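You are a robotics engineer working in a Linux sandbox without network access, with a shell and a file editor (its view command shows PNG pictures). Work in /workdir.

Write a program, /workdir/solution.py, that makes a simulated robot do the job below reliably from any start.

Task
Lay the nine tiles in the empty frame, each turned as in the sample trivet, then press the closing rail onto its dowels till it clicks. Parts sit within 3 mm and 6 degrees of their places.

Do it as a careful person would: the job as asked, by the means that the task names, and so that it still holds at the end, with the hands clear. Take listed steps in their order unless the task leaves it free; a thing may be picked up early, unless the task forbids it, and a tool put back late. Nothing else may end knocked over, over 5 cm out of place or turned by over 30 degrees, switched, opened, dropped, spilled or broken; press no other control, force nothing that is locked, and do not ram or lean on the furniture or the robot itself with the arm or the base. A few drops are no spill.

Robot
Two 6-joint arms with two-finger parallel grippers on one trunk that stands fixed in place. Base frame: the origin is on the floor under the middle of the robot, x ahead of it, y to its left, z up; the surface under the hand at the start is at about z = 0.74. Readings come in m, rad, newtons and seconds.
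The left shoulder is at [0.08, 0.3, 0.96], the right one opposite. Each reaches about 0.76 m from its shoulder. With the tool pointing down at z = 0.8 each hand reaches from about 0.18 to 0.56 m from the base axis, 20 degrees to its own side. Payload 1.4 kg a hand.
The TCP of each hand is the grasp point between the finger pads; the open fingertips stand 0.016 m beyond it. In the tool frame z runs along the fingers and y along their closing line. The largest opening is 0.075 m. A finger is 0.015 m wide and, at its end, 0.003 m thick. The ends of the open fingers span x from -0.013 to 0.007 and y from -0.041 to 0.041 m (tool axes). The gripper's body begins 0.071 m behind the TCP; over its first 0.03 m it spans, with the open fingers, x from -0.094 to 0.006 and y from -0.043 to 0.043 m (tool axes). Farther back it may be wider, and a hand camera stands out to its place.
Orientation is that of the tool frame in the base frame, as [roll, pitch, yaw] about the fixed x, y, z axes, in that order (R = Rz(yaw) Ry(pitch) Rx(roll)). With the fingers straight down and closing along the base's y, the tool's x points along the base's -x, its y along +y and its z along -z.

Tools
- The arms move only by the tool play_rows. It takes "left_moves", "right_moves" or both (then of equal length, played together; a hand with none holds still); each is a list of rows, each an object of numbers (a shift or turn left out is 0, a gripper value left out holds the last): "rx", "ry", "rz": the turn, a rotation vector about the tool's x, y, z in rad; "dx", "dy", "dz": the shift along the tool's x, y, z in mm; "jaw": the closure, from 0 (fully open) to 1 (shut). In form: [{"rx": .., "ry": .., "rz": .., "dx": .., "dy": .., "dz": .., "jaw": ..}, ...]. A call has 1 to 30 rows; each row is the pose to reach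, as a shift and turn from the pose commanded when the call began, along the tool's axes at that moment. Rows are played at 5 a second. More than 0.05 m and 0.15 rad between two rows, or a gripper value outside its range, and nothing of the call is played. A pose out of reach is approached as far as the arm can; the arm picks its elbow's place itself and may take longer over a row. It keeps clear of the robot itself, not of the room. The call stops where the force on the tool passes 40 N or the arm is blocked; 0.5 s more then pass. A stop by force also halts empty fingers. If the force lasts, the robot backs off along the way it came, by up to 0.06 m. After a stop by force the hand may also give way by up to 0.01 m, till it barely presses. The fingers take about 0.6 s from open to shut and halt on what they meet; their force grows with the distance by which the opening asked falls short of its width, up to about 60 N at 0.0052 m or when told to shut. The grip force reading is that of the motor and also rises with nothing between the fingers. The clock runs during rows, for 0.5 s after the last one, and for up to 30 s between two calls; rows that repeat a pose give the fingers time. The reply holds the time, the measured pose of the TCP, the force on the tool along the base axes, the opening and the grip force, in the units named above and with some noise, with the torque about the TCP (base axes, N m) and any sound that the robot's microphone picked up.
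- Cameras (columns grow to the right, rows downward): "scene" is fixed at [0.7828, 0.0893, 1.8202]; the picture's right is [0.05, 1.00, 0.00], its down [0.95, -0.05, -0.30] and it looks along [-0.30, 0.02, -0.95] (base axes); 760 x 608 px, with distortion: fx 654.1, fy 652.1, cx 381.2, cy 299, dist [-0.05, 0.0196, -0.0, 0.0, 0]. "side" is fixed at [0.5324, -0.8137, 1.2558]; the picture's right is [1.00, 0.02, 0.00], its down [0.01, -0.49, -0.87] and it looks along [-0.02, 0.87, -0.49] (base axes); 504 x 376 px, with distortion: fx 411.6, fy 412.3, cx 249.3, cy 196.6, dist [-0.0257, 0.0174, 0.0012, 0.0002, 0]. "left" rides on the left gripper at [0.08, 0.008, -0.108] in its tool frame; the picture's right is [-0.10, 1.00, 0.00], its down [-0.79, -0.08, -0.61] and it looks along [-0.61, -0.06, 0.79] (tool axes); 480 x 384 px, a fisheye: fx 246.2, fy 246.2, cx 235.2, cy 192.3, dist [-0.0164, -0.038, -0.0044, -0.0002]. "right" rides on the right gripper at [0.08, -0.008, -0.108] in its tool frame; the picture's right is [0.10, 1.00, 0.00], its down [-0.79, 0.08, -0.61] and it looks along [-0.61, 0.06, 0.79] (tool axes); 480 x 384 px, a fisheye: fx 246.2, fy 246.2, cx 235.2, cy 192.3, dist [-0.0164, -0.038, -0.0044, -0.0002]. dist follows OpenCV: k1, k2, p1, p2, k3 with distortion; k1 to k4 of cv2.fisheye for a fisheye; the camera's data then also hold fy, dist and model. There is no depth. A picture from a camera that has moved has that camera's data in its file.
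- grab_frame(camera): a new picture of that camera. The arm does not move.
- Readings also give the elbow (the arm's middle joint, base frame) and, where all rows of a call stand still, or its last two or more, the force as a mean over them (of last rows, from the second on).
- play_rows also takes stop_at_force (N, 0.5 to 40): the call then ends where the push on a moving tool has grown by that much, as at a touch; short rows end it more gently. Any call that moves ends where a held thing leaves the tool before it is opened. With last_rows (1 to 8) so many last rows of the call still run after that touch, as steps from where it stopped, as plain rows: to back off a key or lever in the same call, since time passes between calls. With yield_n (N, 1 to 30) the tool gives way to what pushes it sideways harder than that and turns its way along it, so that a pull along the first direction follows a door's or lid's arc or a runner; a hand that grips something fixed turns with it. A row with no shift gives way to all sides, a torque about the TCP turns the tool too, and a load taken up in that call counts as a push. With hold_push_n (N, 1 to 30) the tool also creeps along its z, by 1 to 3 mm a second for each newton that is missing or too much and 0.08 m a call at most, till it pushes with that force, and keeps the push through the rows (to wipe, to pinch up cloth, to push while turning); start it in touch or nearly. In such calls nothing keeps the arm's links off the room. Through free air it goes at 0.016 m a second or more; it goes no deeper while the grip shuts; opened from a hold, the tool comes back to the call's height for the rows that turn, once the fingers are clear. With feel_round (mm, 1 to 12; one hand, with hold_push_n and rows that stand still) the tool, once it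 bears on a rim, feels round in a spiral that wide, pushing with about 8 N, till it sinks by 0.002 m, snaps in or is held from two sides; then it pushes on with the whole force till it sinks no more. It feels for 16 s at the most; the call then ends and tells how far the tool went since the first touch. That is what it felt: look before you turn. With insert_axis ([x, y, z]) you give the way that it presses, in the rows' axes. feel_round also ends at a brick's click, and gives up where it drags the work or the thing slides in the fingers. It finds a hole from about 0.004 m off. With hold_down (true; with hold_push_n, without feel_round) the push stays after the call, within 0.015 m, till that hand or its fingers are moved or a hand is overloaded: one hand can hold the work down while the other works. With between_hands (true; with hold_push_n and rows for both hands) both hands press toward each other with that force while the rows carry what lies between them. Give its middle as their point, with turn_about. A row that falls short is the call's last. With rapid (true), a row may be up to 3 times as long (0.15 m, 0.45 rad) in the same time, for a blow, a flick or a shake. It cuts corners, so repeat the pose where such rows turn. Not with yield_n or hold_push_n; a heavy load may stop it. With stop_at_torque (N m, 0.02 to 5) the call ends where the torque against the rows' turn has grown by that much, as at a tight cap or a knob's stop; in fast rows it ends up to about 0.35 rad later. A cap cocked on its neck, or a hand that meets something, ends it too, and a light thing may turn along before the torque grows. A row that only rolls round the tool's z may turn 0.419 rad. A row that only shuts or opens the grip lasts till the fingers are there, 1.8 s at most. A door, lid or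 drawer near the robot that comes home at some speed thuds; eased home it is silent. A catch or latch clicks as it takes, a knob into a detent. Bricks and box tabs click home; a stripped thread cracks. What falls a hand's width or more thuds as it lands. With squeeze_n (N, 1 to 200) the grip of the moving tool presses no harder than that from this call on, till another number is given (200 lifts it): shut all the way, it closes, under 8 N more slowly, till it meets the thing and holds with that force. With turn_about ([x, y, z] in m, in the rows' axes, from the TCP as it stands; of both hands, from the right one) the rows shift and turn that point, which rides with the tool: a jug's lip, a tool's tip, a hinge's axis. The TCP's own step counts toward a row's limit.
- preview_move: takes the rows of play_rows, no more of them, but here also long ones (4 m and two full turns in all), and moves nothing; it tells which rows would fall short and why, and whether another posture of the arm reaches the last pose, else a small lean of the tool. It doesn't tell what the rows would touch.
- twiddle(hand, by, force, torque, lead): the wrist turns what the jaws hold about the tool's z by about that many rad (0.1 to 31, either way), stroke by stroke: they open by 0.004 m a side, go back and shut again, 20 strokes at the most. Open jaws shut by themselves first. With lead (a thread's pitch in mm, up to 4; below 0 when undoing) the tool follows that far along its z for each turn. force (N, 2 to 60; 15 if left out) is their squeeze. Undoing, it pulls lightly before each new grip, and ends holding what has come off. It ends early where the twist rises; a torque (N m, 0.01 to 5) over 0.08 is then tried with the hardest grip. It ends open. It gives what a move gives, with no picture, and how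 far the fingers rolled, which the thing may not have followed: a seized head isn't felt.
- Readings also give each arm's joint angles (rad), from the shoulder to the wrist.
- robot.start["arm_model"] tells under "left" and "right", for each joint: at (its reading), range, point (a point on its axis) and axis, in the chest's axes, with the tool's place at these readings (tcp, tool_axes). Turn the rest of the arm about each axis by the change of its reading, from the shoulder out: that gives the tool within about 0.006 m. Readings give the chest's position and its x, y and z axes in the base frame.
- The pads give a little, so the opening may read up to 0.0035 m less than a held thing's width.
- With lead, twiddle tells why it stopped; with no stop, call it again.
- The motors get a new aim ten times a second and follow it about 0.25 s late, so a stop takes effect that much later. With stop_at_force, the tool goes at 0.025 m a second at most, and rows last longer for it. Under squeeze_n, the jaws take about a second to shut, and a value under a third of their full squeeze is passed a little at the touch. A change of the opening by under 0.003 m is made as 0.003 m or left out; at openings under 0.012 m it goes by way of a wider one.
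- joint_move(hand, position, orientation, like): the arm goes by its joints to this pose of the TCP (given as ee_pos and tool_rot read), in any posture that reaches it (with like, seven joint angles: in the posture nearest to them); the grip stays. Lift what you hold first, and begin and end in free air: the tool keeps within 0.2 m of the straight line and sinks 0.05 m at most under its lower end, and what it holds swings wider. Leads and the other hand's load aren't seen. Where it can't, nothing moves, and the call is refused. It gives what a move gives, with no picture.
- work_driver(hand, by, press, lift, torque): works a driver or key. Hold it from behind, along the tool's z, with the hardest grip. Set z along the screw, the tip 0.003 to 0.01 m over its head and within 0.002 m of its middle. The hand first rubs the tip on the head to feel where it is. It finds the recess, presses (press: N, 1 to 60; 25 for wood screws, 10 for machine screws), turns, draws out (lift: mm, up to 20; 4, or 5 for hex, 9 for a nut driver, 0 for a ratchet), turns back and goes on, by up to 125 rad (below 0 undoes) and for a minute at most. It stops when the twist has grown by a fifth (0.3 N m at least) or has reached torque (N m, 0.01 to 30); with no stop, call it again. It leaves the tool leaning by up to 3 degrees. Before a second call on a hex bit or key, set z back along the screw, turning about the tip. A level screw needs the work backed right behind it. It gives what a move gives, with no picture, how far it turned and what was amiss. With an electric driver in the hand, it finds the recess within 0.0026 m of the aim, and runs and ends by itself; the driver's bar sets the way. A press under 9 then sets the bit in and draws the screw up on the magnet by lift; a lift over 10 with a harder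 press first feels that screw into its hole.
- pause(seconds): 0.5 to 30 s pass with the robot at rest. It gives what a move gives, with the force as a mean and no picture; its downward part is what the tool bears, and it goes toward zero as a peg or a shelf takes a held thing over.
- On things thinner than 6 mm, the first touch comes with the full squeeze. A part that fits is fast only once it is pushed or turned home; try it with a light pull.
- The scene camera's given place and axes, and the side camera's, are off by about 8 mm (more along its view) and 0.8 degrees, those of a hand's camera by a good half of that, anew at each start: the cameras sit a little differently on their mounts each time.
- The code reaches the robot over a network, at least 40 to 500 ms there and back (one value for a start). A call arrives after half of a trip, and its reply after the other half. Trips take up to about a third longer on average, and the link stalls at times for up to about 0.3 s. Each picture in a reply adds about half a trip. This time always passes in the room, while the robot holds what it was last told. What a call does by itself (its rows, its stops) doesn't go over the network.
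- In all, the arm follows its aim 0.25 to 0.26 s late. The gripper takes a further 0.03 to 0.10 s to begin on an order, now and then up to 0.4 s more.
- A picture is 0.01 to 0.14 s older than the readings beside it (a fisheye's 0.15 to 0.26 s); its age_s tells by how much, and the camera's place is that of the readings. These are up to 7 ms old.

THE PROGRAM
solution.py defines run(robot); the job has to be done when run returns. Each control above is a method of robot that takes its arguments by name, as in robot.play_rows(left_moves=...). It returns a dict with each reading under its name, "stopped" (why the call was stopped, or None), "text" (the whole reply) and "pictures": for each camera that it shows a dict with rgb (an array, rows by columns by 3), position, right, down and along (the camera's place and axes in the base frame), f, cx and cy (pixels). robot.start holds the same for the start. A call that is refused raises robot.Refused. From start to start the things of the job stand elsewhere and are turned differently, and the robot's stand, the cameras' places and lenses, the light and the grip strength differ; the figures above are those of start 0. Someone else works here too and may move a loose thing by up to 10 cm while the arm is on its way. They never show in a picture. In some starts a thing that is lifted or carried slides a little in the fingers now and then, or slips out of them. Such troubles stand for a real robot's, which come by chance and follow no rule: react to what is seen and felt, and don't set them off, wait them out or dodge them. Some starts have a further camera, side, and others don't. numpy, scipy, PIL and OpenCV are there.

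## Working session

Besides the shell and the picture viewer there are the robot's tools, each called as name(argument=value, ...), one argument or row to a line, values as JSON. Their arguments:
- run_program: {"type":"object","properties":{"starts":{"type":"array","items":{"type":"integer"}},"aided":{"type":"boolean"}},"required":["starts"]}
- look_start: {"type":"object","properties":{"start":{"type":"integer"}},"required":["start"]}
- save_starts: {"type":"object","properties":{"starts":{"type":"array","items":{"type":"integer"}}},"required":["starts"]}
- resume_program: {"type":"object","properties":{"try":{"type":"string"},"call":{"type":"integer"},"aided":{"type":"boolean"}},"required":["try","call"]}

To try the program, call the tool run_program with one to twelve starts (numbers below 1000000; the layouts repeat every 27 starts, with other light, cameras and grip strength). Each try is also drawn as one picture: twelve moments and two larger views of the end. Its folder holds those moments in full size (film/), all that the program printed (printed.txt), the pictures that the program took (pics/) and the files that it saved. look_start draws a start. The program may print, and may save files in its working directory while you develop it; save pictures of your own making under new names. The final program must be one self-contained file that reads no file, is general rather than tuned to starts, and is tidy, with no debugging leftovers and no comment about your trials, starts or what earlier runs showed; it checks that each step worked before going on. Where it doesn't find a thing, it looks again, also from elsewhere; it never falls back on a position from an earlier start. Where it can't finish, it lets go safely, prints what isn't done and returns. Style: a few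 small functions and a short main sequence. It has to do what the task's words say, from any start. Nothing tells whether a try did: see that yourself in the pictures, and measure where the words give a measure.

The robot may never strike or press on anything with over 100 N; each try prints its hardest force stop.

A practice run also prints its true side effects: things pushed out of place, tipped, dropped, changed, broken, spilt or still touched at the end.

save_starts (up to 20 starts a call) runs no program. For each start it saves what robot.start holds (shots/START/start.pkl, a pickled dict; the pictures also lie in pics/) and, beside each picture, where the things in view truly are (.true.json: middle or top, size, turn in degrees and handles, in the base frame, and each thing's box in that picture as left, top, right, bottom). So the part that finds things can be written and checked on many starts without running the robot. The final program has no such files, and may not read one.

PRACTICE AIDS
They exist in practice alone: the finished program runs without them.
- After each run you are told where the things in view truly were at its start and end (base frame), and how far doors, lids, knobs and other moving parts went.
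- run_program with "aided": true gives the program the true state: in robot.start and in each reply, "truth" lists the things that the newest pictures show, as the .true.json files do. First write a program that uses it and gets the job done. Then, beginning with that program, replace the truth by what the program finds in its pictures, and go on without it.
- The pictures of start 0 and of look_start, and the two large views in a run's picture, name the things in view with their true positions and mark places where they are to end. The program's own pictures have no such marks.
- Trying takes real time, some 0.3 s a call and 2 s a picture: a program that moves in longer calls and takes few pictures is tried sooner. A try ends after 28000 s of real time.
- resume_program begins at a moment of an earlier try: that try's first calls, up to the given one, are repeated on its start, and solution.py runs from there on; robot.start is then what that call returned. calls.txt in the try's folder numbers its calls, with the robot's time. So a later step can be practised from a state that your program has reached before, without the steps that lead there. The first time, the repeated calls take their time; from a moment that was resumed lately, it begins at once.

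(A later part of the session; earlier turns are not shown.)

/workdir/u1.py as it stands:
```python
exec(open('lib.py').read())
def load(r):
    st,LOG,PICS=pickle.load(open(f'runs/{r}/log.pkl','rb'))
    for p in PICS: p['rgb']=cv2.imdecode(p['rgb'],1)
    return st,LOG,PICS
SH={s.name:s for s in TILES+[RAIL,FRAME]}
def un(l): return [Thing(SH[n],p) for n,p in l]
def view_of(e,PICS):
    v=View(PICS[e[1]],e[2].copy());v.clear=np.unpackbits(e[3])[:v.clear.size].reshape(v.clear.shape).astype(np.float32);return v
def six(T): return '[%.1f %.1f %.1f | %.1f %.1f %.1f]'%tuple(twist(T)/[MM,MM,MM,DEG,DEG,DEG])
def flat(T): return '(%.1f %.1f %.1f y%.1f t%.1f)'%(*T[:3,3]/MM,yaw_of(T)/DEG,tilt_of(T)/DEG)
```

run_program(
  starts=[84,107,56,72,91,101,86,87,94,98,100,103],
  aided=true,
)

```text
start 84: the program ran to its end; ended at 1230 s after 658 calls; force stops 0; side effects: none; picture: runs/025_start84/film.png
truly, at the start (base frame, m): green tile middle [0.348, 0.351, 0.745], turned -50.0 degrees; yellow tile middle [0.315, -0.195, 0.745], turned 127.0 degrees; blue tile middle [0.43, 0.101, 0.745], turned -22.0 degrees; yellow tile middle [0.446, -0.413, 0.745], turned 113.0 degrees; blue tile middle [0.667, -0.27, 0.745], turned -74.0 degrees; yellow tile middle [0.262, -0.054, 0.745], turned 92.0 degrees; blue tile middle [0.446, 0.304, 0.745], turned -157.0 degrees; yellow tile middle [0.31, 0.064, 0.745], turned -68.0 degrees; blue tile middle [0.519, 0.146, 0.745], turned 52.0 degrees; closing rail middle [0.466, -0.209, 0.745], turned 156.0 degrees; empty trivet frame middle [0.48, -0.05, 0.75], turned -90.0 degrees
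truly, at the end (base frame, m): green tile middle [0.481, -0.051, 0.756], turned 0.0 degrees; yellow tile middle [0.481, -0.101, 0.756], turned -180.0 degrees; blue tile middle [0.531, 0.001, 0.756], turned 0.0 degrees; yellow tile middle [0.431, -0.051, 0.756], turned 90.0 degrees; blue tile middle [0.531, -0.101, 0.756], turned -90.0 degrees; yellow tile middle [0.481, 0.001, 0.756], turned 0.0 degrees; blue tile middle [0.431, -0.101, 0.756], turned -180.0 degrees; yellow tile middle [0.531, -0.051, 0.756], turned -90.0 degrees; blue tile middle [0.431, 0.001, 0.756], turned 90.0 degrees; closing rail middle [0.395, -0.05, 0.757], turned 90.0 degrees
0.3 6.7] [6.7 6.6]
 1189    gap asked 47.0 got 47.2 F 0.0
 1190 STATE at call 642
 1190    SEAT [ 0. -0.  2.  0. -0.  2.] [2. 2.]
 1190 MAP frame (484.5 -55.5 750.0 y-0.2 t0.0) missing [0, 0, 0, 0] call 642
 1190 STEP press_rail right frame (484.5 -55.5 750.0 y-0.2 t0.0) lean 0 -> None 
 1206     p185 frame ag 0.92 [-0.7 1.1 0.6 | 0.1 0.2 0.1]
 1206     p185 rail ag 0.77 [0.3 -0.2 -0.4 | 0.8 0.2 0.0]
 1206    SEAT [ 0.3 -0.2  1.4  0.3 -0.3  1.9] [1.9 1.4]
 1206    SEAT [ 0.   0.   1.6  0.  -0.5  1.3] [1.4 1.6]
 1206    SEAT [ 0.   0.   1.6  0.  -0.5  1.3] [1.4 1.6]
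 1206    rail (-84.8 0.0 12.5 y90.2 t0.1) off 1.6
 1216    TEXT 650 ['heard: snap']
 1218     p186 frame ag 0.87 [-0.7 -0.0 1.6 | -0.2 -0.2 0.1]
 1218     p186 rail ag 0.49 [-0.2 -0.1 -1.4 | -0.6 -0.1 0.1]
 1218    SEAT [-0.2  0.1  0.4 -0.2 -0.6 -0.2] [0.7 0.4]
 1218    SEAT [ 0.  -0.1  0.2  0.  -0.6  0.2] [0.6 0.2]
 1218    SEAT [ 0.  -0.1  0.2  0.  -0.6  0.2] [0.6 0.2]
 1218    rail (-84.7 0.0 11.2 y90.2 t0.0) off 0.6

start 107: the program ran to its end; ended at 1354 s after 669 calls; force stops 0; side effects: none; picture: runs/025_start107/film.png
truly, at the start (base frame, m): green tile middle [0.32, 0.078, 0.745], turned 177.0 degrees; yellow tile middle [0.554, -0.459, 0.745], turned 141.0 degrees; blue tile middle [0.517, -0.285, 0.745], turned 113.0 degrees; yellow tile middle [0.607, -0.303, 0.745], turned 15.0 degrees; blue tile middle [0.393, -0.461, 0.745], turned 150.0 degrees; yellow tile middle [0.498, 0.287, 0.745], turned 26.0 degrees; blue tile middle [0.485, 0.068, 0.745], turned 154.0 degrees; yellow tile middle [0.406, 0.276, 0.745], turned -79.0 degrees; blue tile middle [0.652, 0.075, 0.745], turned 175.0 degrees; closing rail middle [0.302, -0.317, 0.745], turned -105.0 degrees; empty trivet frame middle [0.48, -0.1, 0.75], turned -90.0 degrees
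truly, at the end (base frame, m): green tile middle [0.481, -0.1, 0.756], turned -90.0 degrees; yellow tile middle [0.482, -0.151, 0.756], turned -180.0 degrees; blue tile middle [0.432, -0.151, 0.756], turned -180.0 degrees; yellow tile middle [0.482, -0.049, 0.756], turned 0.0 degrees; blue tile middle [0.532, -0.151, 0.756], turned -90.0 degrees; yellow tile middle [0.43, -0.1, 0.756], turned 90.0 degrees; blue tile middle [0.532, -0.049, 0.756], turned 0.0 degrees; yellow tile middle [0.532, -0.101, 0.756], turned -90.0 degrees; blue tile middle [0.431, -0.049, 0.756], turned 90.0 degrees; closing rail middle [0.396, -0.1, 0.757], turned 90.0 degrees
  7.2] [7.2 7.3]
 1320    gap asked 47.0 got 47.1 F 0.0
 1322 STATE at call 655
 1322    SEAT [-0.  0.  2. -0.  0.  2.] [2. 2.]
 1322 MAP frame (490.7 -97.3 750.0 y0.5 t0.0) missing [0, 0, 0, 0] call 655
 1322 STEP press_rail right frame (490.7 -97.3 750.0 y0.5 t0.0) lean 0 -> None 
 1330     p191 frame ag 0.91 [2.8 -3.4 -0.5 | 0.2 0.1 -0.3]
 1330     p191 rail ag 0.79 [-0.7 0.1 -0.3 | 0.2 -0.2 -0.0]
 1330    SEAT [-0.7  0.1  2.  -0.7  0.1  1.4] [1.5 2.1]
 1330    SEAT [-0.  -0.3  1.1 -0.   0.5  2.1] [2.2 1.1]
 1330    SEAT [-0.  -0.3  1.1 -0.   0.5  2.1] [2.2 1.1]
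 1330    rail (-85.1 -0.0 12.6 y89.7 t0.4) off 2.2
 1340    TEXT 661 ['heard: snap']
 1342     p192 frame ag 0.88 [-0.9 -0.3 1.3 | 0.0 0.1 0.1]
 1342     p192 rail ag 0.49 [-0.1 -0.3 -1.4 | -0.6 -0.5 0.2]
 1342    SEAT [-0.2 -0.3  0.4 -0.2  0.  -0. ] [0.2 0.5]
 1342    SEAT [-0.  -0.5  0.3 -0.   0.1  0.3] [0.3 0.5]
 1342    SEAT [-0.  -0.5  0.3 -0.   0.1  0.3] [0.3 0.5]
 1342    rail (-84.8 -0.0 11.3 y89.8 t0.0) off 0.5

start 56: the program ran to its end; ended at 1585 s after 808 calls; force stops 0; side effects: none; picture: runs/025_start56/film.png
truly, at the start (base frame, m): green tile middle [0.644, 0.103, 0.745], turned -78.0 degrees; yellow tile middle [0.568, -0.455, 0.745], turned -162.0 degrees; blue tile middle [0.423, 0.252, 0.745], turned 108.0 degrees; yellow tile middle [0.509, -0.211, 0.745], turned 170.0 degrees; blue tile middle [0.495, -0.35, 0.745], turned -109.0 degrees; yellow tile middle [0.425, 0.377, 0.745], turned 157.0 degrees; blue tile middle [0.252, 0.069, 0.745], turned -157.0 degrees; yellow tile middle [0.381, 0.135, 0.745], turned -58.0 degrees; blue tile middle [0.515, 0.295, 0.745], turned -61.0 degrees; closing rail middle [0.256, -0.209, 0.745], turned 134.0 degrees; empty trivet frame middle [0.48, -0.05, 0.75], turned -90.0 degrees
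truly, at the end (base frame, m): green tile middle [0.482, -0.048, 0.756], turned -90.0 degrees; yellow tile middle [0.481, 0.002, 0.756], turned 0.0 degrees; blue tile middle [0.432, -0.101, 0.756], turned -180.0 degrees; yellow tile middle [0.482, -0.1, 0.756], turned -180.0 degrees; blue tile middle [0.531, 0.002, 0.756], turned 0.0 degrees; yellow tile middle [0.422, -0.05, 0.756], turned 88.0 degrees; blue tile middle [0.431, 0.002, 0.756], turned 90.0 degrees; yellow tile middle [0.532, -0.048, 0.756], turned -90.0 degrees; blue tile middle [0.532, -0.1, 0.756], turned -90.0 degrees; closing rail middle [0.365, -0.079, 0.748], turned -93.0 degrees
 0.4]
 1548     p214 yellow tile ag 0.94 [-0.0 -1.1 -1.0 | -0.8 0.1 0.1]
 1548    tile (-48.8 51.4 11.0 y89.9 t0.0) (-49.0 -51.3 11.0 y179.9 t0.0) (-49.6 1.3 11.0 y89.9 t0.0) tips [-129.9    1.6   60.2]
 1548 MAP frame (481.8 -70.7 750.0 y0.4 t0.0) missing [0, 0, 0, 0] call 788
 1548 STEP set_rail right rail (358.5 -65.6 777.9 y88.1 t1.3) lean 0 -> None (-85.0 0.0 11.0 y90.0 t0.0)
 1548 TRUTH [('g', 0, 23, 6, -90.0, 0), ('y', -1, 73, 6, 0.0, 0), ('b', -50, -30, 6, -180.0, 0), ('y', 0, -29, 6, -180.0, 0), ('b', 49, 73, 6, 0.0, 0), ('y', -51, 23, 6, 90.0, 0), ('b', -51, 73, 6, 90.0, 0), ('y', 50, 23, 6, -90.0, 0), ('b', 50, -29, 6, -90.0, 0), ('c', -117, -8, -2, -93.0, 90), ('e', -2, 22, 0, -90.0, 0)]
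 1556     p216 rail ag 0.41 [-21.2 -10.3 -24.1 | -3.6 8.4 -0.8]
 1558     p217 rail ag 0.37 [-7.7 -2.9 30.1 | 3.9 -6.6 -0.4]
 1562    gap asked 41.0 got 42.5 F 0.2
Trying again: the fingers did not close on the rail.
Not done: the rail is not seen to be home; 9 of the 9 tiles are laid.

start 72: the program ran to its end; ended at 1167 s after 650 calls; force stops 0; side effects: none; picture: runs/025_start72/film.png
truly, at the start (base frame, m): green tile middle [0.323, 0.393, 0.745], turned -48.0 degrees; yellow tile middle [0.613, -0.143, 0.745], turned -21.0 degrees; blue tile middle [0.463, 0.219, 0.745], turned 152.0 degrees; yellow tile middle [0.5, -0.292, 0.745], turned 155.0 degrees; blue tile middle [0.327, -0.105, 0.745], turned -162.0 degrees; yellow tile middle [0.66, 0.218, 0.745], turned -53.0 degrees; blue tile middle [0.634, 0.316, 0.745], turned 80.0 degrees; yellow tile middle [0.296, 0.269, 0.745], turned -127.0 degrees; blue tile middle [0.521, 0.306, 0.745], turned 139.0 degrees; closing rail middle [0.427, -0.204, 0.745], turned -88.0 degrees; empty trivet frame middle [0.48, 0.05, 0.75], turned -90.0 degrees
truly, at the end (base frame, m): green tile middle [0.481, 0.051, 0.756], turned -1.0 degrees; yellow tile middle [0.531, 0.049, 0.756], turned -90.0 degrees; blue tile middle [0.531, -0.001, 0.756], turned -90.0 degrees; yellow tile middle [0.43, 0.049, 0.756], turned 90.0 degrees; blue tile middle [0.531, 0.101, 0.756], turned 0.0 degrees; yellow tile middle [0.481, 0.101, 0.756], turned 0.0 degrees; blue tile middle [0.431, -0.001, 0.756], turned 180.0 degrees; yellow tile middle [0.481, -0.001, 0.756], turned 180.0 degrees; blue tile middle [0.431, 0.102, 0.756], turned 90.0 degrees; closing rail middle [0.395, 0.05, 0.757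], turned -90.0 degrees
 47.0 got 47.1 F 0.0
 1138 STATE at call 637
 1138    SEAT [ 0. -0.  2.  0. -0.  2.] [2. 2.]
 1138 MAP frame (470.2 64.1 750.0 y-0.2 t0.0) missing [0, 0, 0, 0] call 637
 1138 STEP press_rail left frame (470.2 64.1 750.0 y-0.2 t0.0) lean 0 -> None 
 1145     p187 frame ag 0.92 [3.0 4.4 -1.2 | -0.4 0.5 0.1]
 1145     p187 rail ag 0.84 [-0.1 -0.0 -0.5 | -0.9 0.3 -0.1]
 1145    SEAT [-0.1 -0.1  1.  -0.1  0.1  2. ] [2. 1.]
 1145    SEAT [-0.  -0.3  0.9 -0.  -0.   1.9] [1.9 1. ]
 1145    SEAT [-0.  -0.3  0.9 -0.  -0.   1.9] [1.9 1. ]
 1145    rail (-84.9 -0.0 12.4 y89.9 t0.3) off 1.9
 1154    TEXT 642 ['heard: snap']
 1156     p188 frame ag 0.87 [-0.4 0.2 1.5 | 0.1 -0.2 0.1]
 1156     p188 rail ag 0.57 [-0.3 -0.3 -1.2 | 0.4 -0.6 0.1]
 1156    SEAT [-0.3 -0.4  0.6 -0.3 -0.5 -0.2] [0.6 0.7]
 1156    SEAT [-0.  -0.5  0.2 -0.  -0.4  0.1] [0.4 0.5]
 1156    SEAT [-0.  -0.5  0.2 -0.  -0.4  0.1] [0.4 0.5]
 1156    rail (-84.6 -0.0 11.2 y90.0 t0.0) off 0.5
 1158    gap asked 39.2 got 39.3 F 0.1

start 91: the program ran to its end; ended at 1603 s after 708 calls; force stops 0; side effects: none; picture: runs/025_start91/film.png
truly, at the start (base frame, m): green tile middle [0.417, 0.207, 0.745], turned 86.0 degrees; yellow tile middle [0.379, -0.384, 0.745], turned -170.0 degrees; blue tile middle [0.654, 0.054, 0.745], turned 115.0 degrees; yellow tile middle [0.634, -0.345, 0.745], turned -22.0 degrees; blue tile middle [0.491, -0.385, 0.745], turned -163.0 degrees; yellow tile middle [0.576, 0.179, 0.745], turned 113.0 degrees; blue tile middle [0.635, -0.11, 0.745], turned -95.0 degrees; yellow tile middle [0.283, 0.033, 0.745], turned 104.0 degrees; blue tile middle [0.454, 0.026, 0.745], turned -148.0 degrees; closing rail middle [0.402, -0.291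, 0.745], turned 165.0 degrees; empty trivet frame middle [0.48, -0.15, 0.75], turned -90.0 degrees
truly, at the end (base frame, m): green tile middle [0.487, -0.148, 0.756], turned -88.0 degrees; yellow tile middle [0.537, -0.146, 0.756], turned -88.0 degrees; blue tile middle [0.438, -0.201, 0.756], turned -178.0 degrees; yellow tile middle [0.485, -0.096, 0.756], turned 2.0 degrees; blue tile middle [0.435, -0.098, 0.756], turned 92.0 degrees; yellow tile middle [0.489, -0.199, 0.756], turned -178.0 degrees; blue tile middle [0.539, -0.197, 0.756], turned -88.0 degrees; yellow tile middle [0.436, -0.15, 0.756], turned 92.0 degrees; blue tile middle [0.535, -0.095, 0.756], turned 2.0 degrees; closing rail middle [0.401, -0.151, 0.757], turned 92.0 degrees
] [7.7 8.3]
 1568    gap asked 47.0 got 47.2 F 0.0
 1570 STATE at call 695
 1570    SEAT [ 0. -0.  2.  0. -0.  2.] [2. 2.]
 1570 MAP frame (497.1 -142.3 750.0 y2.0 t0.0) missing [0, 0, 0, 0] call 695
 1570 STEP press_rail right frame (497.1 -142.3 750.0 y2.0 t0.0) lean 0 -> None 
 1579     p202 frame ag 0.94 [2.2 0.3 0.2 | -0.7 -0.2 -0.2]
 1579     p202 rail ag 0.73 [-0.8 -0.0 -0.7 | -0.9 -0.7 0.5]
 1579    SEAT [-0.8  0.7  2.2 -0.8 -0.7  0.3] [1.1 2.5]
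 1579    SEAT [-0.   0.   1.  -0.  -0.3  1.5] [1.6 1. ]
 1579    SEAT [-0.   0.   1.  -0.  -0.3  1.5] [1.6 1. ]
 1579    rail (-84.9 -0.0 12.3 y90.1 t0.2) off 1.6
 1589    TEXT 701 ['heard: snap']
 1592     p203 frame ag 0.93 [-0.4 -0.5 0.5 | -0.2 0.1 -0.1]
 1592     p203 rail ag 0.49 [-0.1 -0.1 -1.1 | -0.4 -0.1 0.2]
 1592    SEAT [-0.1  0.2  0.1 -0.1 -0.6  0.3] [0.7 0.2]
 1592    SEAT [-0.   0.1  0.1 -0.  -0.6  0.5] [0.8 0.1]
 1592    SEAT [-0.   0.1  0.1 -0.  -0.6  0.5] [0.8 0.1]
 1592    rail (-84.8 -0.0 11.3 y90.2 t0.1) off 0.8

start 101: the program ran to its end; ended at 1197 s after 683 calls; force stops 0; side effects: none; picture: runs/025_start101/film.png
truly, at the start (base frame, m): green tile middle [0.632, 0.172, 0.745], turned -121.0 degrees; yellow tile middle [0.3, -0.038, 0.745], turned 23.0 degrees; blue tile middle [0.54, 0.3, 0.745], turned -135.0 degrees; yellow tile middle [0.333, -0.137, 0.745], turned 141.0 degrees; blue tile middle [0.436, -0.149, 0.745], turned 137.0 degrees; yellow tile middle [0.326, 0.196, 0.745], turned 73.0 degrees; blue tile middle [0.552, 0.401, 0.745], turned -159.0 degrees; yellow tile middle [0.394, 0.297, 0.745], turned 89.0 degrees; blue tile middle [0.407, 0.204, 0.745], turned -108.0 degrees; closing rail middle [0.569, -0.193, 0.745], turned -89.0 degrees; empty trivet frame middle [0.48, 0.05, 0.75], turned -90.0 degrees
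truly, at the end (base frame, m): green tile middle [0.481, 0.049, 0.756], turned -90.0 degrees; yellow tile middle [0.531, 0.048, 0.756], turned -90.0 degrees; blue tile middle [0.532, -0.002, 0.756], turned -90.0 degrees; yellow tile middle [0.482, -0.002, 0.756], turned -180.0 degrees; blue tile middle [0.432, -0.003, 0.756], turned -180.0 degrees; yellow tile middle [0.431, 0.05, 0.756], turned 91.0 degrees; blue tile middle [0.43, 0.1, 0.756], turned 90.0 degrees; yellow tile middle [0.481, 0.1, 0.756], turned 0.0 degrees; blue tile middle [0.531, 0.1, 0.756], turned 0.0 degrees; closing rail middle [0.395, 0.049, 0.757], turned -90.0 degrees
.  -0.9 -0.   7.9] [7.9 7. ]
 1165    gap asked 47.0 got 47.1 F 0.0
 1167 STATE at call 670
 1167    SEAT [-0.  0.  2. -0.  0.  2.] [2. 2.]
 1167 MAP frame (476.2 55.9 750.0 y-0.2 t0.0) missing [0, 0, 0, 0] call 670
 1167 STEP press_rail left frame (476.2 55.9 750.0 y-0.2 t0.0) lean 0 -> None 
 1175     p196 frame ag 0.93 [1.7 2.1 -2.1 | 0.0 -0.1 -0.0]
 1175     p196 rail ag 0.77 [0.2 0.2 -0.6 | -0.2 0.1 0.0]
 1175    SEAT [0.2 0.2 1.3 0.2 0.2 1.6] [1.6 1.3]
 1175    SEAT [ 0.   0.4  1.6  0.  -0.   1.2] [1.2 1.7]
 1175    SEAT [ 0.   0.4  1.6  0.  -0.   1.2] [1.2 1.7]
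 1175    rail (-85.2 0.0 12.4 y90.1 t0.1) off 1.7
 1183    TEXT 675 ['heard: snap']
 1185     p197 frame ag 0.89 [-0.3 0.7 2.1 | 0.3 0.1 0.1]
 1185     p197 rail ag 0.58 [-2.3 -0.3 -1.2 | 0.5 -2.1 0.9]
 1185    SEAT [-2.4  1.5  3.6 -2.2 -1.7 -3.2] [4.2 4.6]
 1185    SEAT [-0.  -0.1  0.  -0.  -0.2 -0.1] [0.2 0.1]
 1185    SEAT [-0.  -0.1  0.  -0.  -0.2 -0.1] [0.2 0.1]
 1185    rail (-84.9 -0.0 10.9 y90.0 t0.0) off 0.2

start 86: the program ran to its end; ended at 1345 s after 707 calls; force stops 0; side effects: none; picture: runs/025_start86/film.png
truly, at the start (base frame, m): green tile middle [0.427, 0.053, 0.745], turned -33.0 degrees; yellow tile middle [0.681, -0.244, 0.745], turned -164.0 degrees; blue tile middle [0.547, 0.166, 0.745], turned -4.0 degrees; yellow tile middle [0.694, -0.359, 0.745], turned 162.0 degrees; blue tile middle [0.564, -0.387, 0.745], turned 56.0 degrees; yellow tile middle [0.399, 0.305, 0.745], turned -172.0 degrees; blue tile middle [0.577, 0.292, 0.745], turned -7.0 degrees; yellow tile middle [0.319, 0.098, 0.745], turned -147.0 degrees; blue tile middle [0.586, 0.09, 0.745], turned -119.0 degrees; closing rail middle [0.379, -0.378, 0.745], turned 73.0 degrees; empty trivet frame middle [0.53, -0.1, 0.75], turned -90.0 degrees
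truly, at the end (base frame, m): green tile middle [0.531, -0.102, 0.756], turned 0.0 degrees; yellow tile middle [0.531, -0.152, 0.756], turned 180.0 degrees; blue tile middle [0.581, -0.152, 0.756], turned -90.0 degrees; yellow tile middle [0.481, -0.1, 0.756], turned 90.0 degrees; blue tile middle [0.582, -0.05, 0.756], turned 0.0 degrees; yellow tile middle [0.531, -0.05, 0.756], turned 0.0 degrees; blue tile middle [0.481, -0.152, 0.756], turned 180.0 degrees; yellow tile middle [0.581, -0.1, 0.756], turned -90.0 degrees; blue tile middle [0.481, -0.05, 0.756], turned 90.0 degrees; closing rail middle [0.445, -0.101, 0.757], turned 90.0 degrees
  6.2] [6.2 6.3]
 1313    gap asked 47.0 got 47.0 F 0.2
 1315 STATE at call 694
 1315    SEAT [-0. -0.  2. -0. -0.  2.] [2. 2.]
 1315 MAP frame (521.4 -96.2 750.0 y0.2 t0.0) missing [0, 0, 0, 0] call 694
 1315 STEP press_rail right frame (521.4 -96.2 750.0 y0.2 t0.0) lean 0 -> None 
 1323     p202 frame ag 0.90 [3.0 -2.3 -0.1 | 1.2 -0.5 -0.2]
 1323     p202 rail ag 0.74 [-0.0 -0.1 -0.5 | 0.8 0.2 -0.2]
 1323    SEAT [-0.  -0.4  1.1 -0.   0.2  1.8] [1.8 1.2]
 1323    SEAT [-0.  -0.4  1.  -0.   0.3  1.7] [1.8 1.1]
 1323    SEAT [-0.  -0.4  1.  -0.   0.3  1.7] [1.8 1.1]
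 1323    rail (-84.9 -0.0 12.4 y89.8 t0.2) off 1.8
 1332    TEXT 699 ['heard: snap']
 1334     p203 frame ag 0.87 [-0.1 -0.6 0.8 | -0.2 -0.1 0.1]
 1334     p203 rail ag 0.48 [0.1 -0.2 -1.3 | 0.1 -0.2 0.0]
 1334    SEAT [ 0.1 -0.6  0.   0.1  0.   0.2] [0.2 0.6]
 1334    SEAT [ 0.  -0.5  0.3  0.  -0.   0.1] [0.1 0.5]
 1334    SEAT [ 0.  -0.5  0.3  0.  -0.   0.1] [0.1 0.5]
 1334    rail (-84.8 0.0 11.2 y89.8 t0.1) off 0.5

start 87: the program ran to its end; ended at 1394 s after 767 calls; force stops 0; side effects: none; picture: runs/025_start87/film.png
truly, at the start (base frame, m): green tile middle [0.435, 0.292, 0.745], turned -1.0 degrees; yellow tile middle [0.466, -0.404, 0.745], turned 6.0 degrees; blue tile middle [0.471, 0.165, 0.745], turned -167.0 degrees; yellow tile middle [0.295, -0.179, 0.745], turned 145.0 degrees; blue tile middle [0.633, -0.352, 0.745], turned -35.0 degrees; yellow tile middle [0.312, 0.042, 0.745], turned -54.0 degrees; blue tile middle [0.461, 0.094, 0.745], turned -177.0 degrees; yellow tile middle [0.269, 0.252, 0.745], turned 19.0 degrees; blue tile middle [0.631, 0.186, 0.745], turned -67.0 degrees; closing rail middle [0.471, -0.276, 0.745], turned -158.0 degrees; empty trivet frame middle [0.48, -0.05, 0.75], turned -90.0 degrees; sample trivet middle [0.764, -0.05, 0.868], turned -90.0 degrees
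truly, at the end (base frame, m): green tile middle [0.482, -0.049, 0.756], turned -90.0 degrees; yellow tile middle [0.482, 0.002, 0.756], turned 0.0 degrees; blue tile middle [0.432, -0.101, 0.756], turned -180.0 degrees; yellow tile middle [0.482, -0.101, 0.756], turned -180.0 degrees; blue tile middle [0.532, 0.002, 0.756], turned 0.0 degrees; yellow tile middle [0.532, -0.049, 0.756], turned -90.0 degrees; blue tile middle [0.532, -0.101, 0.756], turned -90.0 degrees; yellow tile middle [0.431, -0.05, 0.756], turned 92.0 degrees; blue tile middle [0.43, 0.001, 0.756], turned 90.0 degrees; closing rail middle [0.396, -0.05, 0.757], turned -90.0 degrees
.5  8.1] [8.1 7.3]
 1361    gap asked 47.0 got 47.2 F 0.0
 1363 STATE at call 754
 1363    SEAT [0. 0. 2. 0. 0. 2.] [2. 2.]
 1363 MAP frame (464.7 -51.4 750.0 y-0.6 t0.0) missing [0, 0, 0, 0] call 754
 1363 STEP press_rail right frame (464.7 -51.4 750.0 y-0.6 t0.0) lean 0 -> None 
 1371     p214 frame ag 0.89 [3.2 -4.0 -0.8 | -0.2 0.0 -0.3]
 1371     p214 rail ag 0.82 [0.6 0.1 -0.0 | -0.4 1.0 -0.3]
 1371    SEAT [ 0.6 -0.4  0.4  0.6  0.6  3.5] [3.6 0.8]
 1371    SEAT [-0.  -0.   1.2 -0.  -0.2  1.9] [1.9 1.2]
 1371    SEAT [-0.  -0.   1.2 -0.  -0.2  1.9] [1.9 1.2]
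 1371    rail (-84.9 -0.0 12.5 y90.0 t0.3) off 1.9
 1380    TEXT 759 ['heard: snap']
 1382     p215 frame ag 0.85 [-0.2 -0.7 1.6 | -0.2 -0.1 0.0]
 1382     p215 rail ag 0.50 [-0.5 -0.3 -1.5 | -0.1 -0.6 0.1]
 1382    SEAT [-0.5 -0.1  0.6 -0.5 -0.7 -0.5] [1.  0.8]
 1382    SEAT [-0.  -0.4  0.1 -0.  -0.3  0.3] [0.4 0.4]
 1382    SEAT [-0.  -0.4  0.1 -0.  -0.3  0.3] [0.4 0.4]
 1382    rail (-84.6 -0.0 11.2 y90.0 t0.1) off 0.4

start 94: the program ran to its end; ended at 1162 s after 661 calls; force stops 0; side effects: none; picture: runs/025_start94/film.png
truly, at the start (base frame, m): green tile middle [0.523, 0.106, 0.745], turned 33.0 degrees; yellow tile middle [0.548, -0.222, 0.745], turned 162.0 degrees; blue tile middle [0.646, 0.215, 0.745], turned 150.0 degrees; yellow tile middle [0.325, -0.204, 0.745], turned 39.0 degrees; blue tile middle [0.604, -0.332, 0.745], turned -21.0 degrees; yellow tile middle [0.391, 0.113, 0.745], turned -15.0 degrees; blue tile middle [0.336, -0.104, 0.745], turned -170.0 degrees; yellow tile middle [0.417, 0.264, 0.745], turned -95.0 degrees; blue tile middle [0.549, 0.349, 0.745], turned 77.0 degrees; closing rail middle [0.308, -0.361, 0.745], turned 49.0 degrees; empty trivet frame middle [0.48, -0.05, 0.75], turned -90.0 degrees
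truly, at the end (base frame, m): green tile middle [0.481, -0.05, 0.756], turned 0.0 degrees; yellow tile middle [0.481, -0.102, 0.756], turned 180.0 degrees; blue tile middle [0.431, -0.102, 0.756], turned 180.0 degrees; yellow tile middle [0.481, 0.001, 0.756], turned 0.0 degrees; blue tile middle [0.531, -0.102, 0.756], turned -90.0 degrees; yellow tile middle [0.531, -0.051, 0.756], turned -90.0 degrees; blue tile middle [0.531, 0.001, 0.756], turned 0.0 degrees; yellow tile middle [0.431, -0.051, 0.756], turned 90.0 degrees; blue tile middle [0.431, 0.001, 0.756], turned 90.0 degrees; closing rail middle [0.395, -0.05, 0.757], turned 90.0 degrees
7] [7.7 6.7]
 1131    gap asked 47.0 got 46.9 F 0.1
 1132 STATE at call 648
 1132    SEAT [-0. -0.  2. -0. -0.  2.] [2. 2.]
 1132 MAP frame (467.6 -42.5 750.0 y-0.1 t0.0) missing [0, 0, 0, 0] call 648
 1132 STEP press_rail right frame (467.6 -42.5 750.0 y-0.1 t0.0) lean 0 -> None 
 1140     p193 frame ag 0.93 [1.1 -2.5 -1.2 | 0.4 0.8 -0.3]
 1140     p193 rail ag 0.84 [-0.5 -0.1 -0.4 | -0.2 -0.4 0.3]
 1140    SEAT [-0.5  0.3  2.2 -0.5 -0.5  1. ] [1.2 2.3]
 1140    SEAT [-0.  -0.2  1.4 -0.  -0.2  1.7] [1.7 1.4]
 1140    SEAT [-0.  -0.2  1.4 -0.  -0.2  1.7] [1.7 1.4]
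 1140    rail (-84.8 -0.0 12.6 y90.0 t0.1) off 1.7
 1148    TEXT 653 ['heard: snap']
 1151     p194 frame ag 0.90 [-0.6 0.1 1.5 | -0.1 -0.2 0.3]
 1151     p194 rail ag 0.49 [-0.0 -0.1 -1.5 | -0.6 -0.2 -0.1]
 1151    SEAT [-0.  -0.4  0.2 -0.  -0.2 -0.1] [0.2 0.4]
 1151    SEAT [ 0.  -0.4  0.2  0.  -0.2  0.1] [0.2 0.5]
 1151    SEAT [ 0.  -0.4  0.2  0.  -0.2  0.1] [0.2 0.5]
 1151    rail (-84.7 0.0 11.2 y89.9 t0.0) off 0.5

start 98: the program ran to its end; ended at 1770 s after 873 calls; force stops 2, the hardest at 40 N; side effects: none; picture: runs/025_start98/film.png
truly, at the start (base frame, m): green tile middle [0.402, 0.199, 0.745], turned 125.0 degrees; yellow tile middle [0.432, -0.189, 0.745], turned -21.0 degrees; blue tile middle [0.501, 0.15, 0.745], turned 81.0 degrees; yellow tile middle [0.628, -0.161, 0.745], turned 52.0 degrees; blue tile middle [0.453, -0.35, 0.745], turned 97.0 degrees; yellow tile middle [0.703, 0.245, 0.745], turned -44.0 degrees; blue tile middle [0.308, 0.007, 0.745], turned 97.0 degrees; yellow tile middle [0.587, 0.289, 0.745], turned 142.0 degrees; blue tile middle [0.449, 0.319, 0.745], turned 63.0 degrees; closing rail middle [0.665, -0.303, 0.745], turned -128.0 degrees; empty trivet frame middle [0.48, 0.0, 0.75], turned -90.0 degrees
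truly, at the end (base frame, m): green tile middle [0.481, 0.0, 0.756], turned 89.0 degrees; yellow tile middle [0.531, -0.001, 0.756], turned -91.0 degrees; blue tile middle [0.531, -0.052, 0.756], turned -90.0 degrees; yellow tile middle [0.482, 0.05, 0.756], turned 0.0 degrees; blue tile middle [0.43, -0.052, 0.756], turned 180.0 degrees; yellow tile middle [0.431, -0.001, 0.756], turned 88.0 degrees; blue tile middle [0.532, 0.05, 0.756], turned 0.0 degrees; yellow tile middle [0.481, -0.052, 0.756], turned 180.0 degrees; blue tile middle [0.431, 0.05, 0.756], turned 90.0 degrees; closing rail middle [0.371, -0.091, 0.748], turned -77.0 degrees
'y', -1, -63, 6, 180.0, 0), ('b', -51, 39, 6, 90.0, 0), ('c', -112, -102, -2, -77.0, 90), ('e', -2, -12, 0, -90.0, 0)]
Trying again: the rail stood on its edge.
 1724 STATE at call 854
 1733     p222 frame ag 0.89 [0.6 -0.4 0.6 | 0.0 -0.1 0.0]
 1733     p222 rail ag 0.40 [0.2 -6.2 1.2 | 27.2 -2.4 -1.7]
 1733    SEAT [-92.2  45.8 -11.6 -88.1   9.2  -6. ] [ 88.8 103.6]
 1733 MAP frame (481.9 11.1 750.0 y-0.6 t0.0) missing [0, 0, 0, 0] call 858
 1733 STEP put_down left rail (368.5 -77.9 752.2 y-77.7 t27.3) lean 20 -> None (260.0 0.0 751.0 y-89.9 t0.0)
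 1733 TRUTH [('g', -1, -11, 6, 89.0, 0), ('y', 49, -12, 6, -91.0, 0), ('b', 49, -63, 6, -90.0, 0), ('y', 0, 39, 6, 0.0, 0), ('b', -52, -63, 6, 180.0, 0), ('y', -51, -12, 6, 88.0, 0), ('b', 50, 39, 6, 0.0, 0), ('y', -1, -63, 6, 180.0, 0), ('b', -51, 39, 6, 90.0, 0), ('c', -111, -102, -2, -77.0, 90), ('e', -2, -12, 0, -90.0, 0)]
Trying again: the rail stood on its edge.
Not done: the rail is not seen to be home; 9 of the 9 tiles are laid.

start 100: the program ran to its end; ended at 1516 s after 690 calls; force stops 0; side effects: none; picture: runs/025_start100/film.png
truly, at the start (base frame, m): green tile middle [0.344, 0.197, 0.745], turned -20.0 degrees; yellow tile middle [0.745, -0.374, 0.745], turned 61.0 degrees; blue tile middle [0.56, 0.116, 0.745], turned -164.0 degrees; yellow tile middle [0.552, -0.285, 0.745], turned -64.0 degrees; blue tile middle [0.56, -0.377, 0.745], turned 56.0 degrees; yellow tile middle [0.334, 0.313, 0.745], turned 67.0 degrees; blue tile middle [0.766, 0.157, 0.745], turned -145.0 degrees; yellow tile middle [0.366, 0.027, 0.745], turned -84.0 degrees; blue tile middle [0.466, 0.159, 0.745], turned 112.0 degrees; closing rail middle [0.475, -0.398, 0.745], turned -84.0 degrees; empty trivet frame middle [0.53, -0.05, 0.75], turned -90.0 degrees
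truly, at the end (base frame, m): green tile middle [0.532, -0.05, 0.756], turned 0.0 degrees; yellow tile middle [0.482, -0.049, 0.756], turned 90.0 degrees; blue tile middle [0.482, -0.101, 0.756], turned -180.0 degrees; yellow tile middle [0.532, 0.002, 0.756], turned 0.0 degrees; blue tile middle [0.582, 0.001, 0.756], turned 0.0 degrees; yellow tile middle [0.532, -0.101, 0.756], turned 180.0 degrees; blue tile middle [0.482, 0.002, 0.756], turned 90.0 degrees; yellow tile middle [0.582, -0.049, 0.756], turned -90.0 degrees; blue tile middle [0.582, -0.101, 0.756], turned -90.0 degrees; closing rail middle [0.446, -0.049, 0.757], turned -90.0 degrees
 0.2 -0.4]
 1476     p191 rail ag 0.69 [-1.0 0.1 -0.3 | 0.3 -0.7 0.5]
 1476    SEAT [-1.   0.8  2.6 -1.  -0.6  0.7] [1.3 2.9]
 1476    SEAT [-0.   0.1  1.1 -0.  -0.2  1.5] [1.5 1.1]
 1476    SEAT [-0.   0.1  1.1 -0.  -0.2  1.5] [1.5 1.1]
 1476    rail (-85.0 -0.0 12.3 y90.1 t0.1) off 1.5
 1491     p192 frame ag 0.85 [-1.0 1.3 0.0 | -0.3 0.0 0.1]
 1491     p192 rail ag 0.78 [-1.6 0.6 0.2 | -1.6 -1.3 0.5]
 1491    SEAT [-1.6  1.4  3.3 -1.6 -0.4 -0.3] [1.7 3.9]
 1491    SEAT [-0.   0.2  1.  -0.   0.5  2.1] [2.2 1. ]
 1491    SEAT [-0.   0.2  1.  -0.   0.5  2.1] [2.2 1. ]
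 1491    rail (-85.3 -0.0 12.5 y89.9 t0.4) off 2.2
 1500    TEXT 682 ['heard: snap']
 1503     p193 frame ag 0.83 [0.1 0.2 0.2 | 0.1 0.1 0.2]
 1503     p193 rail ag 0.48 [-0.1 -0.5 -1.6 | 0.5 -0.4 0.1]
 1503    SEAT [-0.1 -0.1 -0.  -0.1 -0.2 -0. ] [0.2 0.2]
 1503    SEAT [-0.  -0.   0.  -0.   0.   0.2] [0.2 0.1]
 1503    SEAT [-0.  -0.   0.  -0.   0.   0.2] [0.2 0.1]
 1503    rail (-85.0 -0.0 11.1 y90.0 t0.1) off 0.2

start 103: the program ran to its end; ended at 1265 s after 679 calls; force stops 0; side effects: none; picture: runs/025_start103/film.png
truly, at the start (base frame, m): green tile middle [0.491, 0.279, 0.745], turned 157.0 degrees; yellow tile middle [0.478, -0.15, 0.745], turned 100.0 degrees; blue tile middle [0.494, 0.394, 0.745], turned -129.0 degrees; yellow tile middle [0.649, -0.139, 0.745], turned -135.0 degrees; blue tile middle [0.632, -0.267, 0.745], turned 39.0 degrees; yellow tile middle [0.259, 0.271, 0.745], turned 174.0 degrees; blue tile middle [0.596, 0.235, 0.745], turned 12.0 degrees; yellow tile middle [0.3, 0.137, 0.745], turned 171.0 degrees; blue tile middle [0.396, 0.427, 0.745], turned -47.0 degrees; closing rail middle [0.301, -0.261, 0.745], turned 52.0 degrees; empty trivet frame middle [0.48, 0.05, 0.75], turned -90.0 degrees
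truly, at the end (base frame, m): green tile middle [0.482, 0.049, 0.756], turned -180.0 degrees; yellow tile middle [0.481, -0.001, 0.756], turned 180.0 degrees; blue tile middle [0.431, -0.001, 0.756], turned 180.0 degrees; yellow tile middle [0.432, 0.051, 0.756], turned 90.0 degrees; blue tile middle [0.431, 0.101, 0.756], turned 90.0 degrees; yellow tile middle [0.482, 0.102, 0.756], turned 0.0 degrees; blue tile middle [0.532, 0.101, 0.756], turned 0.0 degrees; yellow tile middle [0.532, 0.051, 0.756], turned -90.0 degrees; blue tile middle [0.531, -0.001, 0.756], turned -90.0 degrees; closing rail middle [0.396, 0.05, 0.757], turned 90.0 degrees
.6  4.4 -0.   0.6  3.6] [3.7 4.5]
 1232    gap asked 47.0 got 46.9 F 0.1
 1234 STATE at call 666
 1234    SEAT [0. 0. 2. 0. 0. 2.] [2. 2.]
 1234 MAP frame (487.4 67.7 750.0 y-0.3 t0.0) missing [0, 0, 0, 0] call 666
 1234 STEP press_rail left frame (487.4 67.7 750.0 y-0.3 t0.0) lean 0 -> None 
 1242     p201 frame ag 0.88 [3.1 2.5 0.3 | -0.3 -0.3 0.2]
 1242     p201 rail ag 0.83 [0.2 0.1 -0.8 | -0.5 -0.0 0.0]
 1242    SEAT [0.2 0.1 1.3 0.2 0.1 1.2] [1.2 1.3]
 1242    SEAT [ 0.   0.2  1.5  0.  -0.1  0.9] [0.9 1.5]
 1242    SEAT [ 0.   0.2  1.5  0.  -0.1  0.9] [0.9 1.5]
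 1242    rail (-85.0 0.0 12.2 y90.1 t0.2) off 1.5
 1251    TEXT 671 ['heard: snap']
 1253     p202 frame ag 0.87 [-0.6 1.2 0.6 | 0.2 0.3 -0.0]
 1253     p202 rail ag 0.48 [-0.3 -0.2 -1.4 | 0.6 0.0 -0.1]
 1253    SEAT [-0.3 -0.2  0.1 -0.3 -0.2 -0.4] [0.5 0.3]
 1253    SEAT [-0.  -0.1 -0.1 -0.  -0.1  0. ] [0.1 0.2]
 1253    SEAT [-0.  -0.1 -0.1 -0.  -0.1  0. ] [0.1 0.2]
 1253    rail (-84.9 -0.0 10.9 y90.0 t0.1) off 0.2
```

```bash
cd /workdir; for s in 56 98; do echo == $s; awk '/INJECT/{l=NR} {a[NR]=$0} END{for(i=l;i<=NR;i++)print a[i]}' runs/025_start$s/printed.txt | grep -v "SEAT\|STATE\|gap asked\|MAP\|tile ag\|frame ag\| tile (" | sed -E "s/TRUTH.*(\('c'[^)]*\)).*/TRUTH \1/" | cut -c1-170 | head -70; done; grep -c "Trying" runs/025*/printed.txt
```

```text
== 56
 1085 INJECT drop at -113 -27
Trying again: injected drop.
 1109     p172 rail ag 0.37 [-1.0 3.5 2.7 | -28.0 -4.2 -0.5]
 1112 STEP set_rail right rail (361.9 -103.4 753.7 y87.5 t28.3) lean 0 -> None (-85.0 0.0 11.0 y90.0 t0.0)
 1112 TRUTH ('c', -119, -8, -2, -93.0, 90)
Trying again: the rail stood on its edge.
 1150 STEP set_rail right rail (361.9 -103.4 753.7 y87.5 t28.3) lean 10 -> None (-85.0 0.0 11.0 y90.0 t0.0)
 1150 TRUTH ('c', -118, -8, -2, -93.0, 90)
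Trying again: the rail stood on its edge.
 1187     p179 rail ag 0.37 [12.3 10.3 24.9 | 0.2 -0.7 -1.4]
 1190 STEP set_rail right rail (356.9 -90.7 775.9 y87.2 t0.7) lean 0 -> None (-85.0 0.0 11.0 y90.0 t0.0)
 1190 TRUTH ('c', -118, -8, -2, -93.0, 90)
Trying again: the rail stood on its edge.
 1226     p183 rail ag 0.38 [10.1 9.4 23.2 | 0.2 -0.8 -1.3]
 1229 STEP set_rail right rail (357.9 -92.4 774.2 y87.1 t0.8) lean 10 -> None (-85.0 0.0 11.0 y90.0 t0.0)
 1229 TRUTH ('c', -117, -8, -2, -93.0, 90)
Trying again: the rail stood on its edge.
 1266     p187 rail ag 0.39 [9.4 8.9 22.9 | 0.9 -1.9 -0.3]
 1269 STEP set_rail left rail (358.2 -93.2 773.9 y87.8 t2.1) lean 10 -> None (-85.0 0.0 11.0 y90.0 t0.0)
 1269 TRUTH ('c', -117, -8, -2, -93.0, 90)
Trying again: the rail stood on its edge.
 1312 STEP set_rail right rail (358.2 -93.2 773.9 y87.8 t2.1) lean 20 -> None (-85.0 0.0 11.0 y90.0 t0.0)
 1312 TRUTH ('c', -117, -8, -2, -93.0, 90)
Trying again: the rail stood on its edge.
 1351 STEP set_rail left rail (358.2 -93.2 773.9 y87.8 t2.1) lean 20 -> None (-85.0 0.0 11.0 y90.0 t0.0)
 1351 TRUTH ('c', -117, -8, -2, -93.0, 90)
 1368     p196 rail ag 0.48 [-0.8 -2.3 -15.7 | -1.3 1.9 0.1]
 1371     p197 rail ag 0.43 [24.0 -0.8 13.2 | -28.0 -1.6 -0.5]
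Trying again: the fingers did not close on the rail.
 1400 STEP set_rail right rail (361.9 -69.6 771.4 y87.3 t28.6) lean 0 -> None (-85.0 0.0 11.0 y90.0 t0.0)
 1400 TRUTH ('c', -117, -8, -2, -93.0, 90)
Trying again: the rail stood on its edge.
 1444     p202 rail ag 0.35 [9.8 7.9 22.2 | 0.1 -1.0 -1.1]
 1448 STEP set_rail left rail (359.6 -92.8 773.2 y87.1 t1.0) lean 20 -> None (-85.0 0.0 11.0 y90.0 t0.0)
 1448 TRUTH ('c', -117, -8, -2, -93.0, 90)
 1464     p205 rail ag 0.44 [-4.7 -0.8 -15.6 | -0.8 -0.4 0.5]
 1466     p206 rail ag 0.43 [24.4 1.2 12.0 | -27.8 -0.5 -0.3]
Trying again: the fingers did not close on the rail.
 1496     p208 rail ag 0.38 [10.8 10.2 23.5 | 0.4 -0.7 -0.7]
 1499 STEP set_rail left rail (357.5 -91.6 774.5 y87.1 t0.8) lean 20 -> None (-85.0 0.0 11.0 y90.0 t0.0)
 1499 TRUTH ('c', -117, -8, -2, -93.0, 90)
 1515     p211 rail ag 0.51 [8.1 -3.4 -0.0 | -25.0 -4.0 -0.8]
 1519     p212 rail ag 0.41 [18.1 2.6 3.2 | 24.3 3.3 1.6]
Trying again: the fingers did not close on the rail.
 1548 STEP set_rail right rail (358.5 -65.6 777.9 y88.1 t1.3) lean 0 -> None (-85.0 0.0 11.0 y90.0 t0.0)
 1548 TRUTH ('c', -117, -8, -2, -93.0, 90)
 1556     p216 rail ag 0.41 [-21.2 -10.3 -24.1 | -3.6 8.4 -0.8]
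 1558     p217 rail ag 0.37 [-7.7 -2.9 30.1 | 3.9 -6.6 -0.4]
Trying again: the fingers did not close on the rail.
Not done: the rail is not seen to be home; 9 of the 9 tiles are laid.



                                                                                                                                                                          
== 98
 1262 INJECT drop at -106 -84
Trying again: injected drop.
 1286     p195 rail ag 0.44 [0.4 -7.3 1.3 | 27.2 -2.3 -0.7]
 1286 STEP put_down right rail (366.5 -77.7 752.3 y-77.7 t27.3) lean 0 -> None (260.0 0.0 751.0 y-89.9 t0.0)
 1286 TRUTH ('c', -114, -102, -2, -77.0, 90)
Trying again: the rail stood on its edge.
 1340     p198 rail ag 0.44 [0.3 -6.9 0.5 | 27.5 -2.3 -0.6]
 1340 STEP put_down left rail (366.8 -77.6 751.5 y-77.8 t27.6) lean 0 -> None (260.0 0.0 751.0 y0.1 t0.0)
 1340 TRUTH ('c', -114, -102, -2, -77.0, 90)
Trying again: the left arm does not reach a place.
 1377     p201 rail ag 0.41 [0.9 -7.6 1.8 | 27.2 -1.7 -0.4]
 1377 STEP put_down right rail (366.3 -78.1 752.8 y-77.7 t27.3) lean 10 -> None (260.0 0.0 751.0 y-89.9 t0.0)
 1377 TRUTH ('c', -114, -102, -2, -77.0, 90)
Trying again: the rail stood on its edge.
 1431     p204 rail ag 0.43 [0.0 -7.2 1.2 | 27.3 -2.4 -0.8]
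 1431 STEP put_down right rail (366.5 -77.6 752.2 y-77.7 t27.4) lean 20 -> None (260.0 0.0 751.0 y-89.9 t0.0)
 1431 TRUTH ('c', -114, -102, -2, -77.0, 90)
Trying again: the rail stood on its edge.
 1482     p207 rail ag 0.41 [0.5 -7.0 1.4 | 27.2 -1.9 -1.1]
 1482 STEP put_down right rail (366.8 -78.2 752.4 y-77.7 t27.3) lean 0 -> None (360.0 -200.0 751.0 y0.1 t0.0)
 1482 TRUTH ('c', -113, -102, -2, -77.0, 90)
Trying again: the rail stood on its edge.
 1538     p210 rail ag 0.44 [0.2 -7.4 1.2 | 27.3 -2.4 -0.6]
 1538 STEP put_down right rail (367.3 -77.8 752.2 y-77.9 t27.4) lean 0 -> None (260.0 0.0 751.0 y-89.9 t0.0)
 1538 TRUTH ('c', -113, -102, -2, -77.0, 90)
Trying again: the rail stood on its edge.
 1588     p213 rail ag 0.42 [-0.1 -7.1 0.6 | 27.3 -2.6 -0.5]
 1588 STEP put_down left rail (367.9 -77.6 751.6 y-77.9 t27.5) lean 10 -> None (260.0 0.0 751.0 y-89.9 t0.0)
 1588 TRUTH ('c', -112, -102, -2, -77.0, 90)
Trying again: the rail stood on its edge.
 1630     p216 rail ag 0.40 [0.5 -6.0 1.0 | 27.2 -2.3 -1.7]
 1630 STEP put_down right rail (368.1 -78.1 752.0 y-77.8 t27.3) lean 10 -> None (260.0 0.0 751.0 y-89.9 t0.0)
 1630 TRUTH ('c', -112, -102, -2, -77.0, 90)
Trying again: the rail stood on its edge.
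 1681     p219 rail ag 0.40 [-0.0 -6.9 1.6 | 27.0 -2.4 -1.5]
 1681 STEP put_down right rail (367.8 -77.6 752.6 y-77.9 t27.1) lean 30 -> None (260.0 0.0 751.0 y-89.9 t0.0)
 1681 TRUTH ('c', -112, -102, -2, -77.0, 90)
Trying again: the rail stood on its edge.
 1733     p222 rail ag 0.40 [0.2 -6.2 1.2 | 27.2 -2.4 -1.7]
 1733 STEP put_down left rail (368.5 -77.9 752.2 y-77.7 t27.3) lean 20 -> None (260.0 0.0 751.0 y-89.9 t0.0)
 1733 TRUTH ('c', -111, -102, -2, -77.0, 90)
Trying again: the rail stood on its edge.
Not done: the rail is not seen to be home; 9 of the 9 tiles are laid.



                                                                                                                                                                          
runs/025_start100/printed.txt:6
runs/025_start101/printed.txt:4
runs/025_start103/printed.txt:7
runs/025_start107/printed.txt:6
runs/025_start56/printed.txt:16
runs/025_start72/printed.txt:5
runs/025_start84/printed.txt:6
runs/025_start86/printed.txt:4
runs/025_start87/printed.txt:6
runs/025_start91/printed.txt:5
runs/025_start94/printed.txt:4
runs/025_start98/printed.txt:16
```

```bash
cd /workdir && cat t14.py t38.py
```

```text
exec(open('u1.py').read())
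ims=[]
for a in sys.argv[1:]:
    r,ns=a.split(':');st,LOG,PICS=load(r)
    for n in ns.split(','):
        im=cv2.resize(PICS[int(n)]['rgb'],None,fx=2,fy=2,interpolation=cv2.INTER_CUBIC);ims.append((255*(im/255)**.8).astype(np.uint8))
sheet(ims,2)
exec(open('u1.py').read())
import glob,os
for r in sys.argv[1:]:
    st,LOG,PICS=pickle.load(open(f'runs/{r}/log.pkl','rb'))
    L=[e for e in LOG if e[0]=='locate']
    for i,e in enumerate(L):
        if e[4][0][0]=='rail' and abs(e[7]-.025)<1e-6 and i+1<len(L) and L[i+1][4][0][0]=='rail' and abs(L[i+1][7]-.025)<1e-6 and abs(L[i+1][4][0][1][2,3]-e[4][0][1][2,3]+.006)<1e-5:
            print(r,e[1],end=' ')
            PICS[e[1]]['rgb']=cv2.imdecode(PICS[e[1]]['rgb'],1)
            v=view_of(e,PICS);O=un(e[5]);p=e[4][0][1]
            for sh,q in((RAIL_ON_EDGE,p),(RAIL,above(p,-6*MM))):
                th=Thing(sh,q);best=max((fit(v,Thing(sh,g),O)[::-1] for g in guesses(v,th,.025,8*DEG,())),key=lambda x:x[0])
                print('%.2f'%best[0],six(inv(q)@best[1]),end='   ')
            print(flush=True)
```

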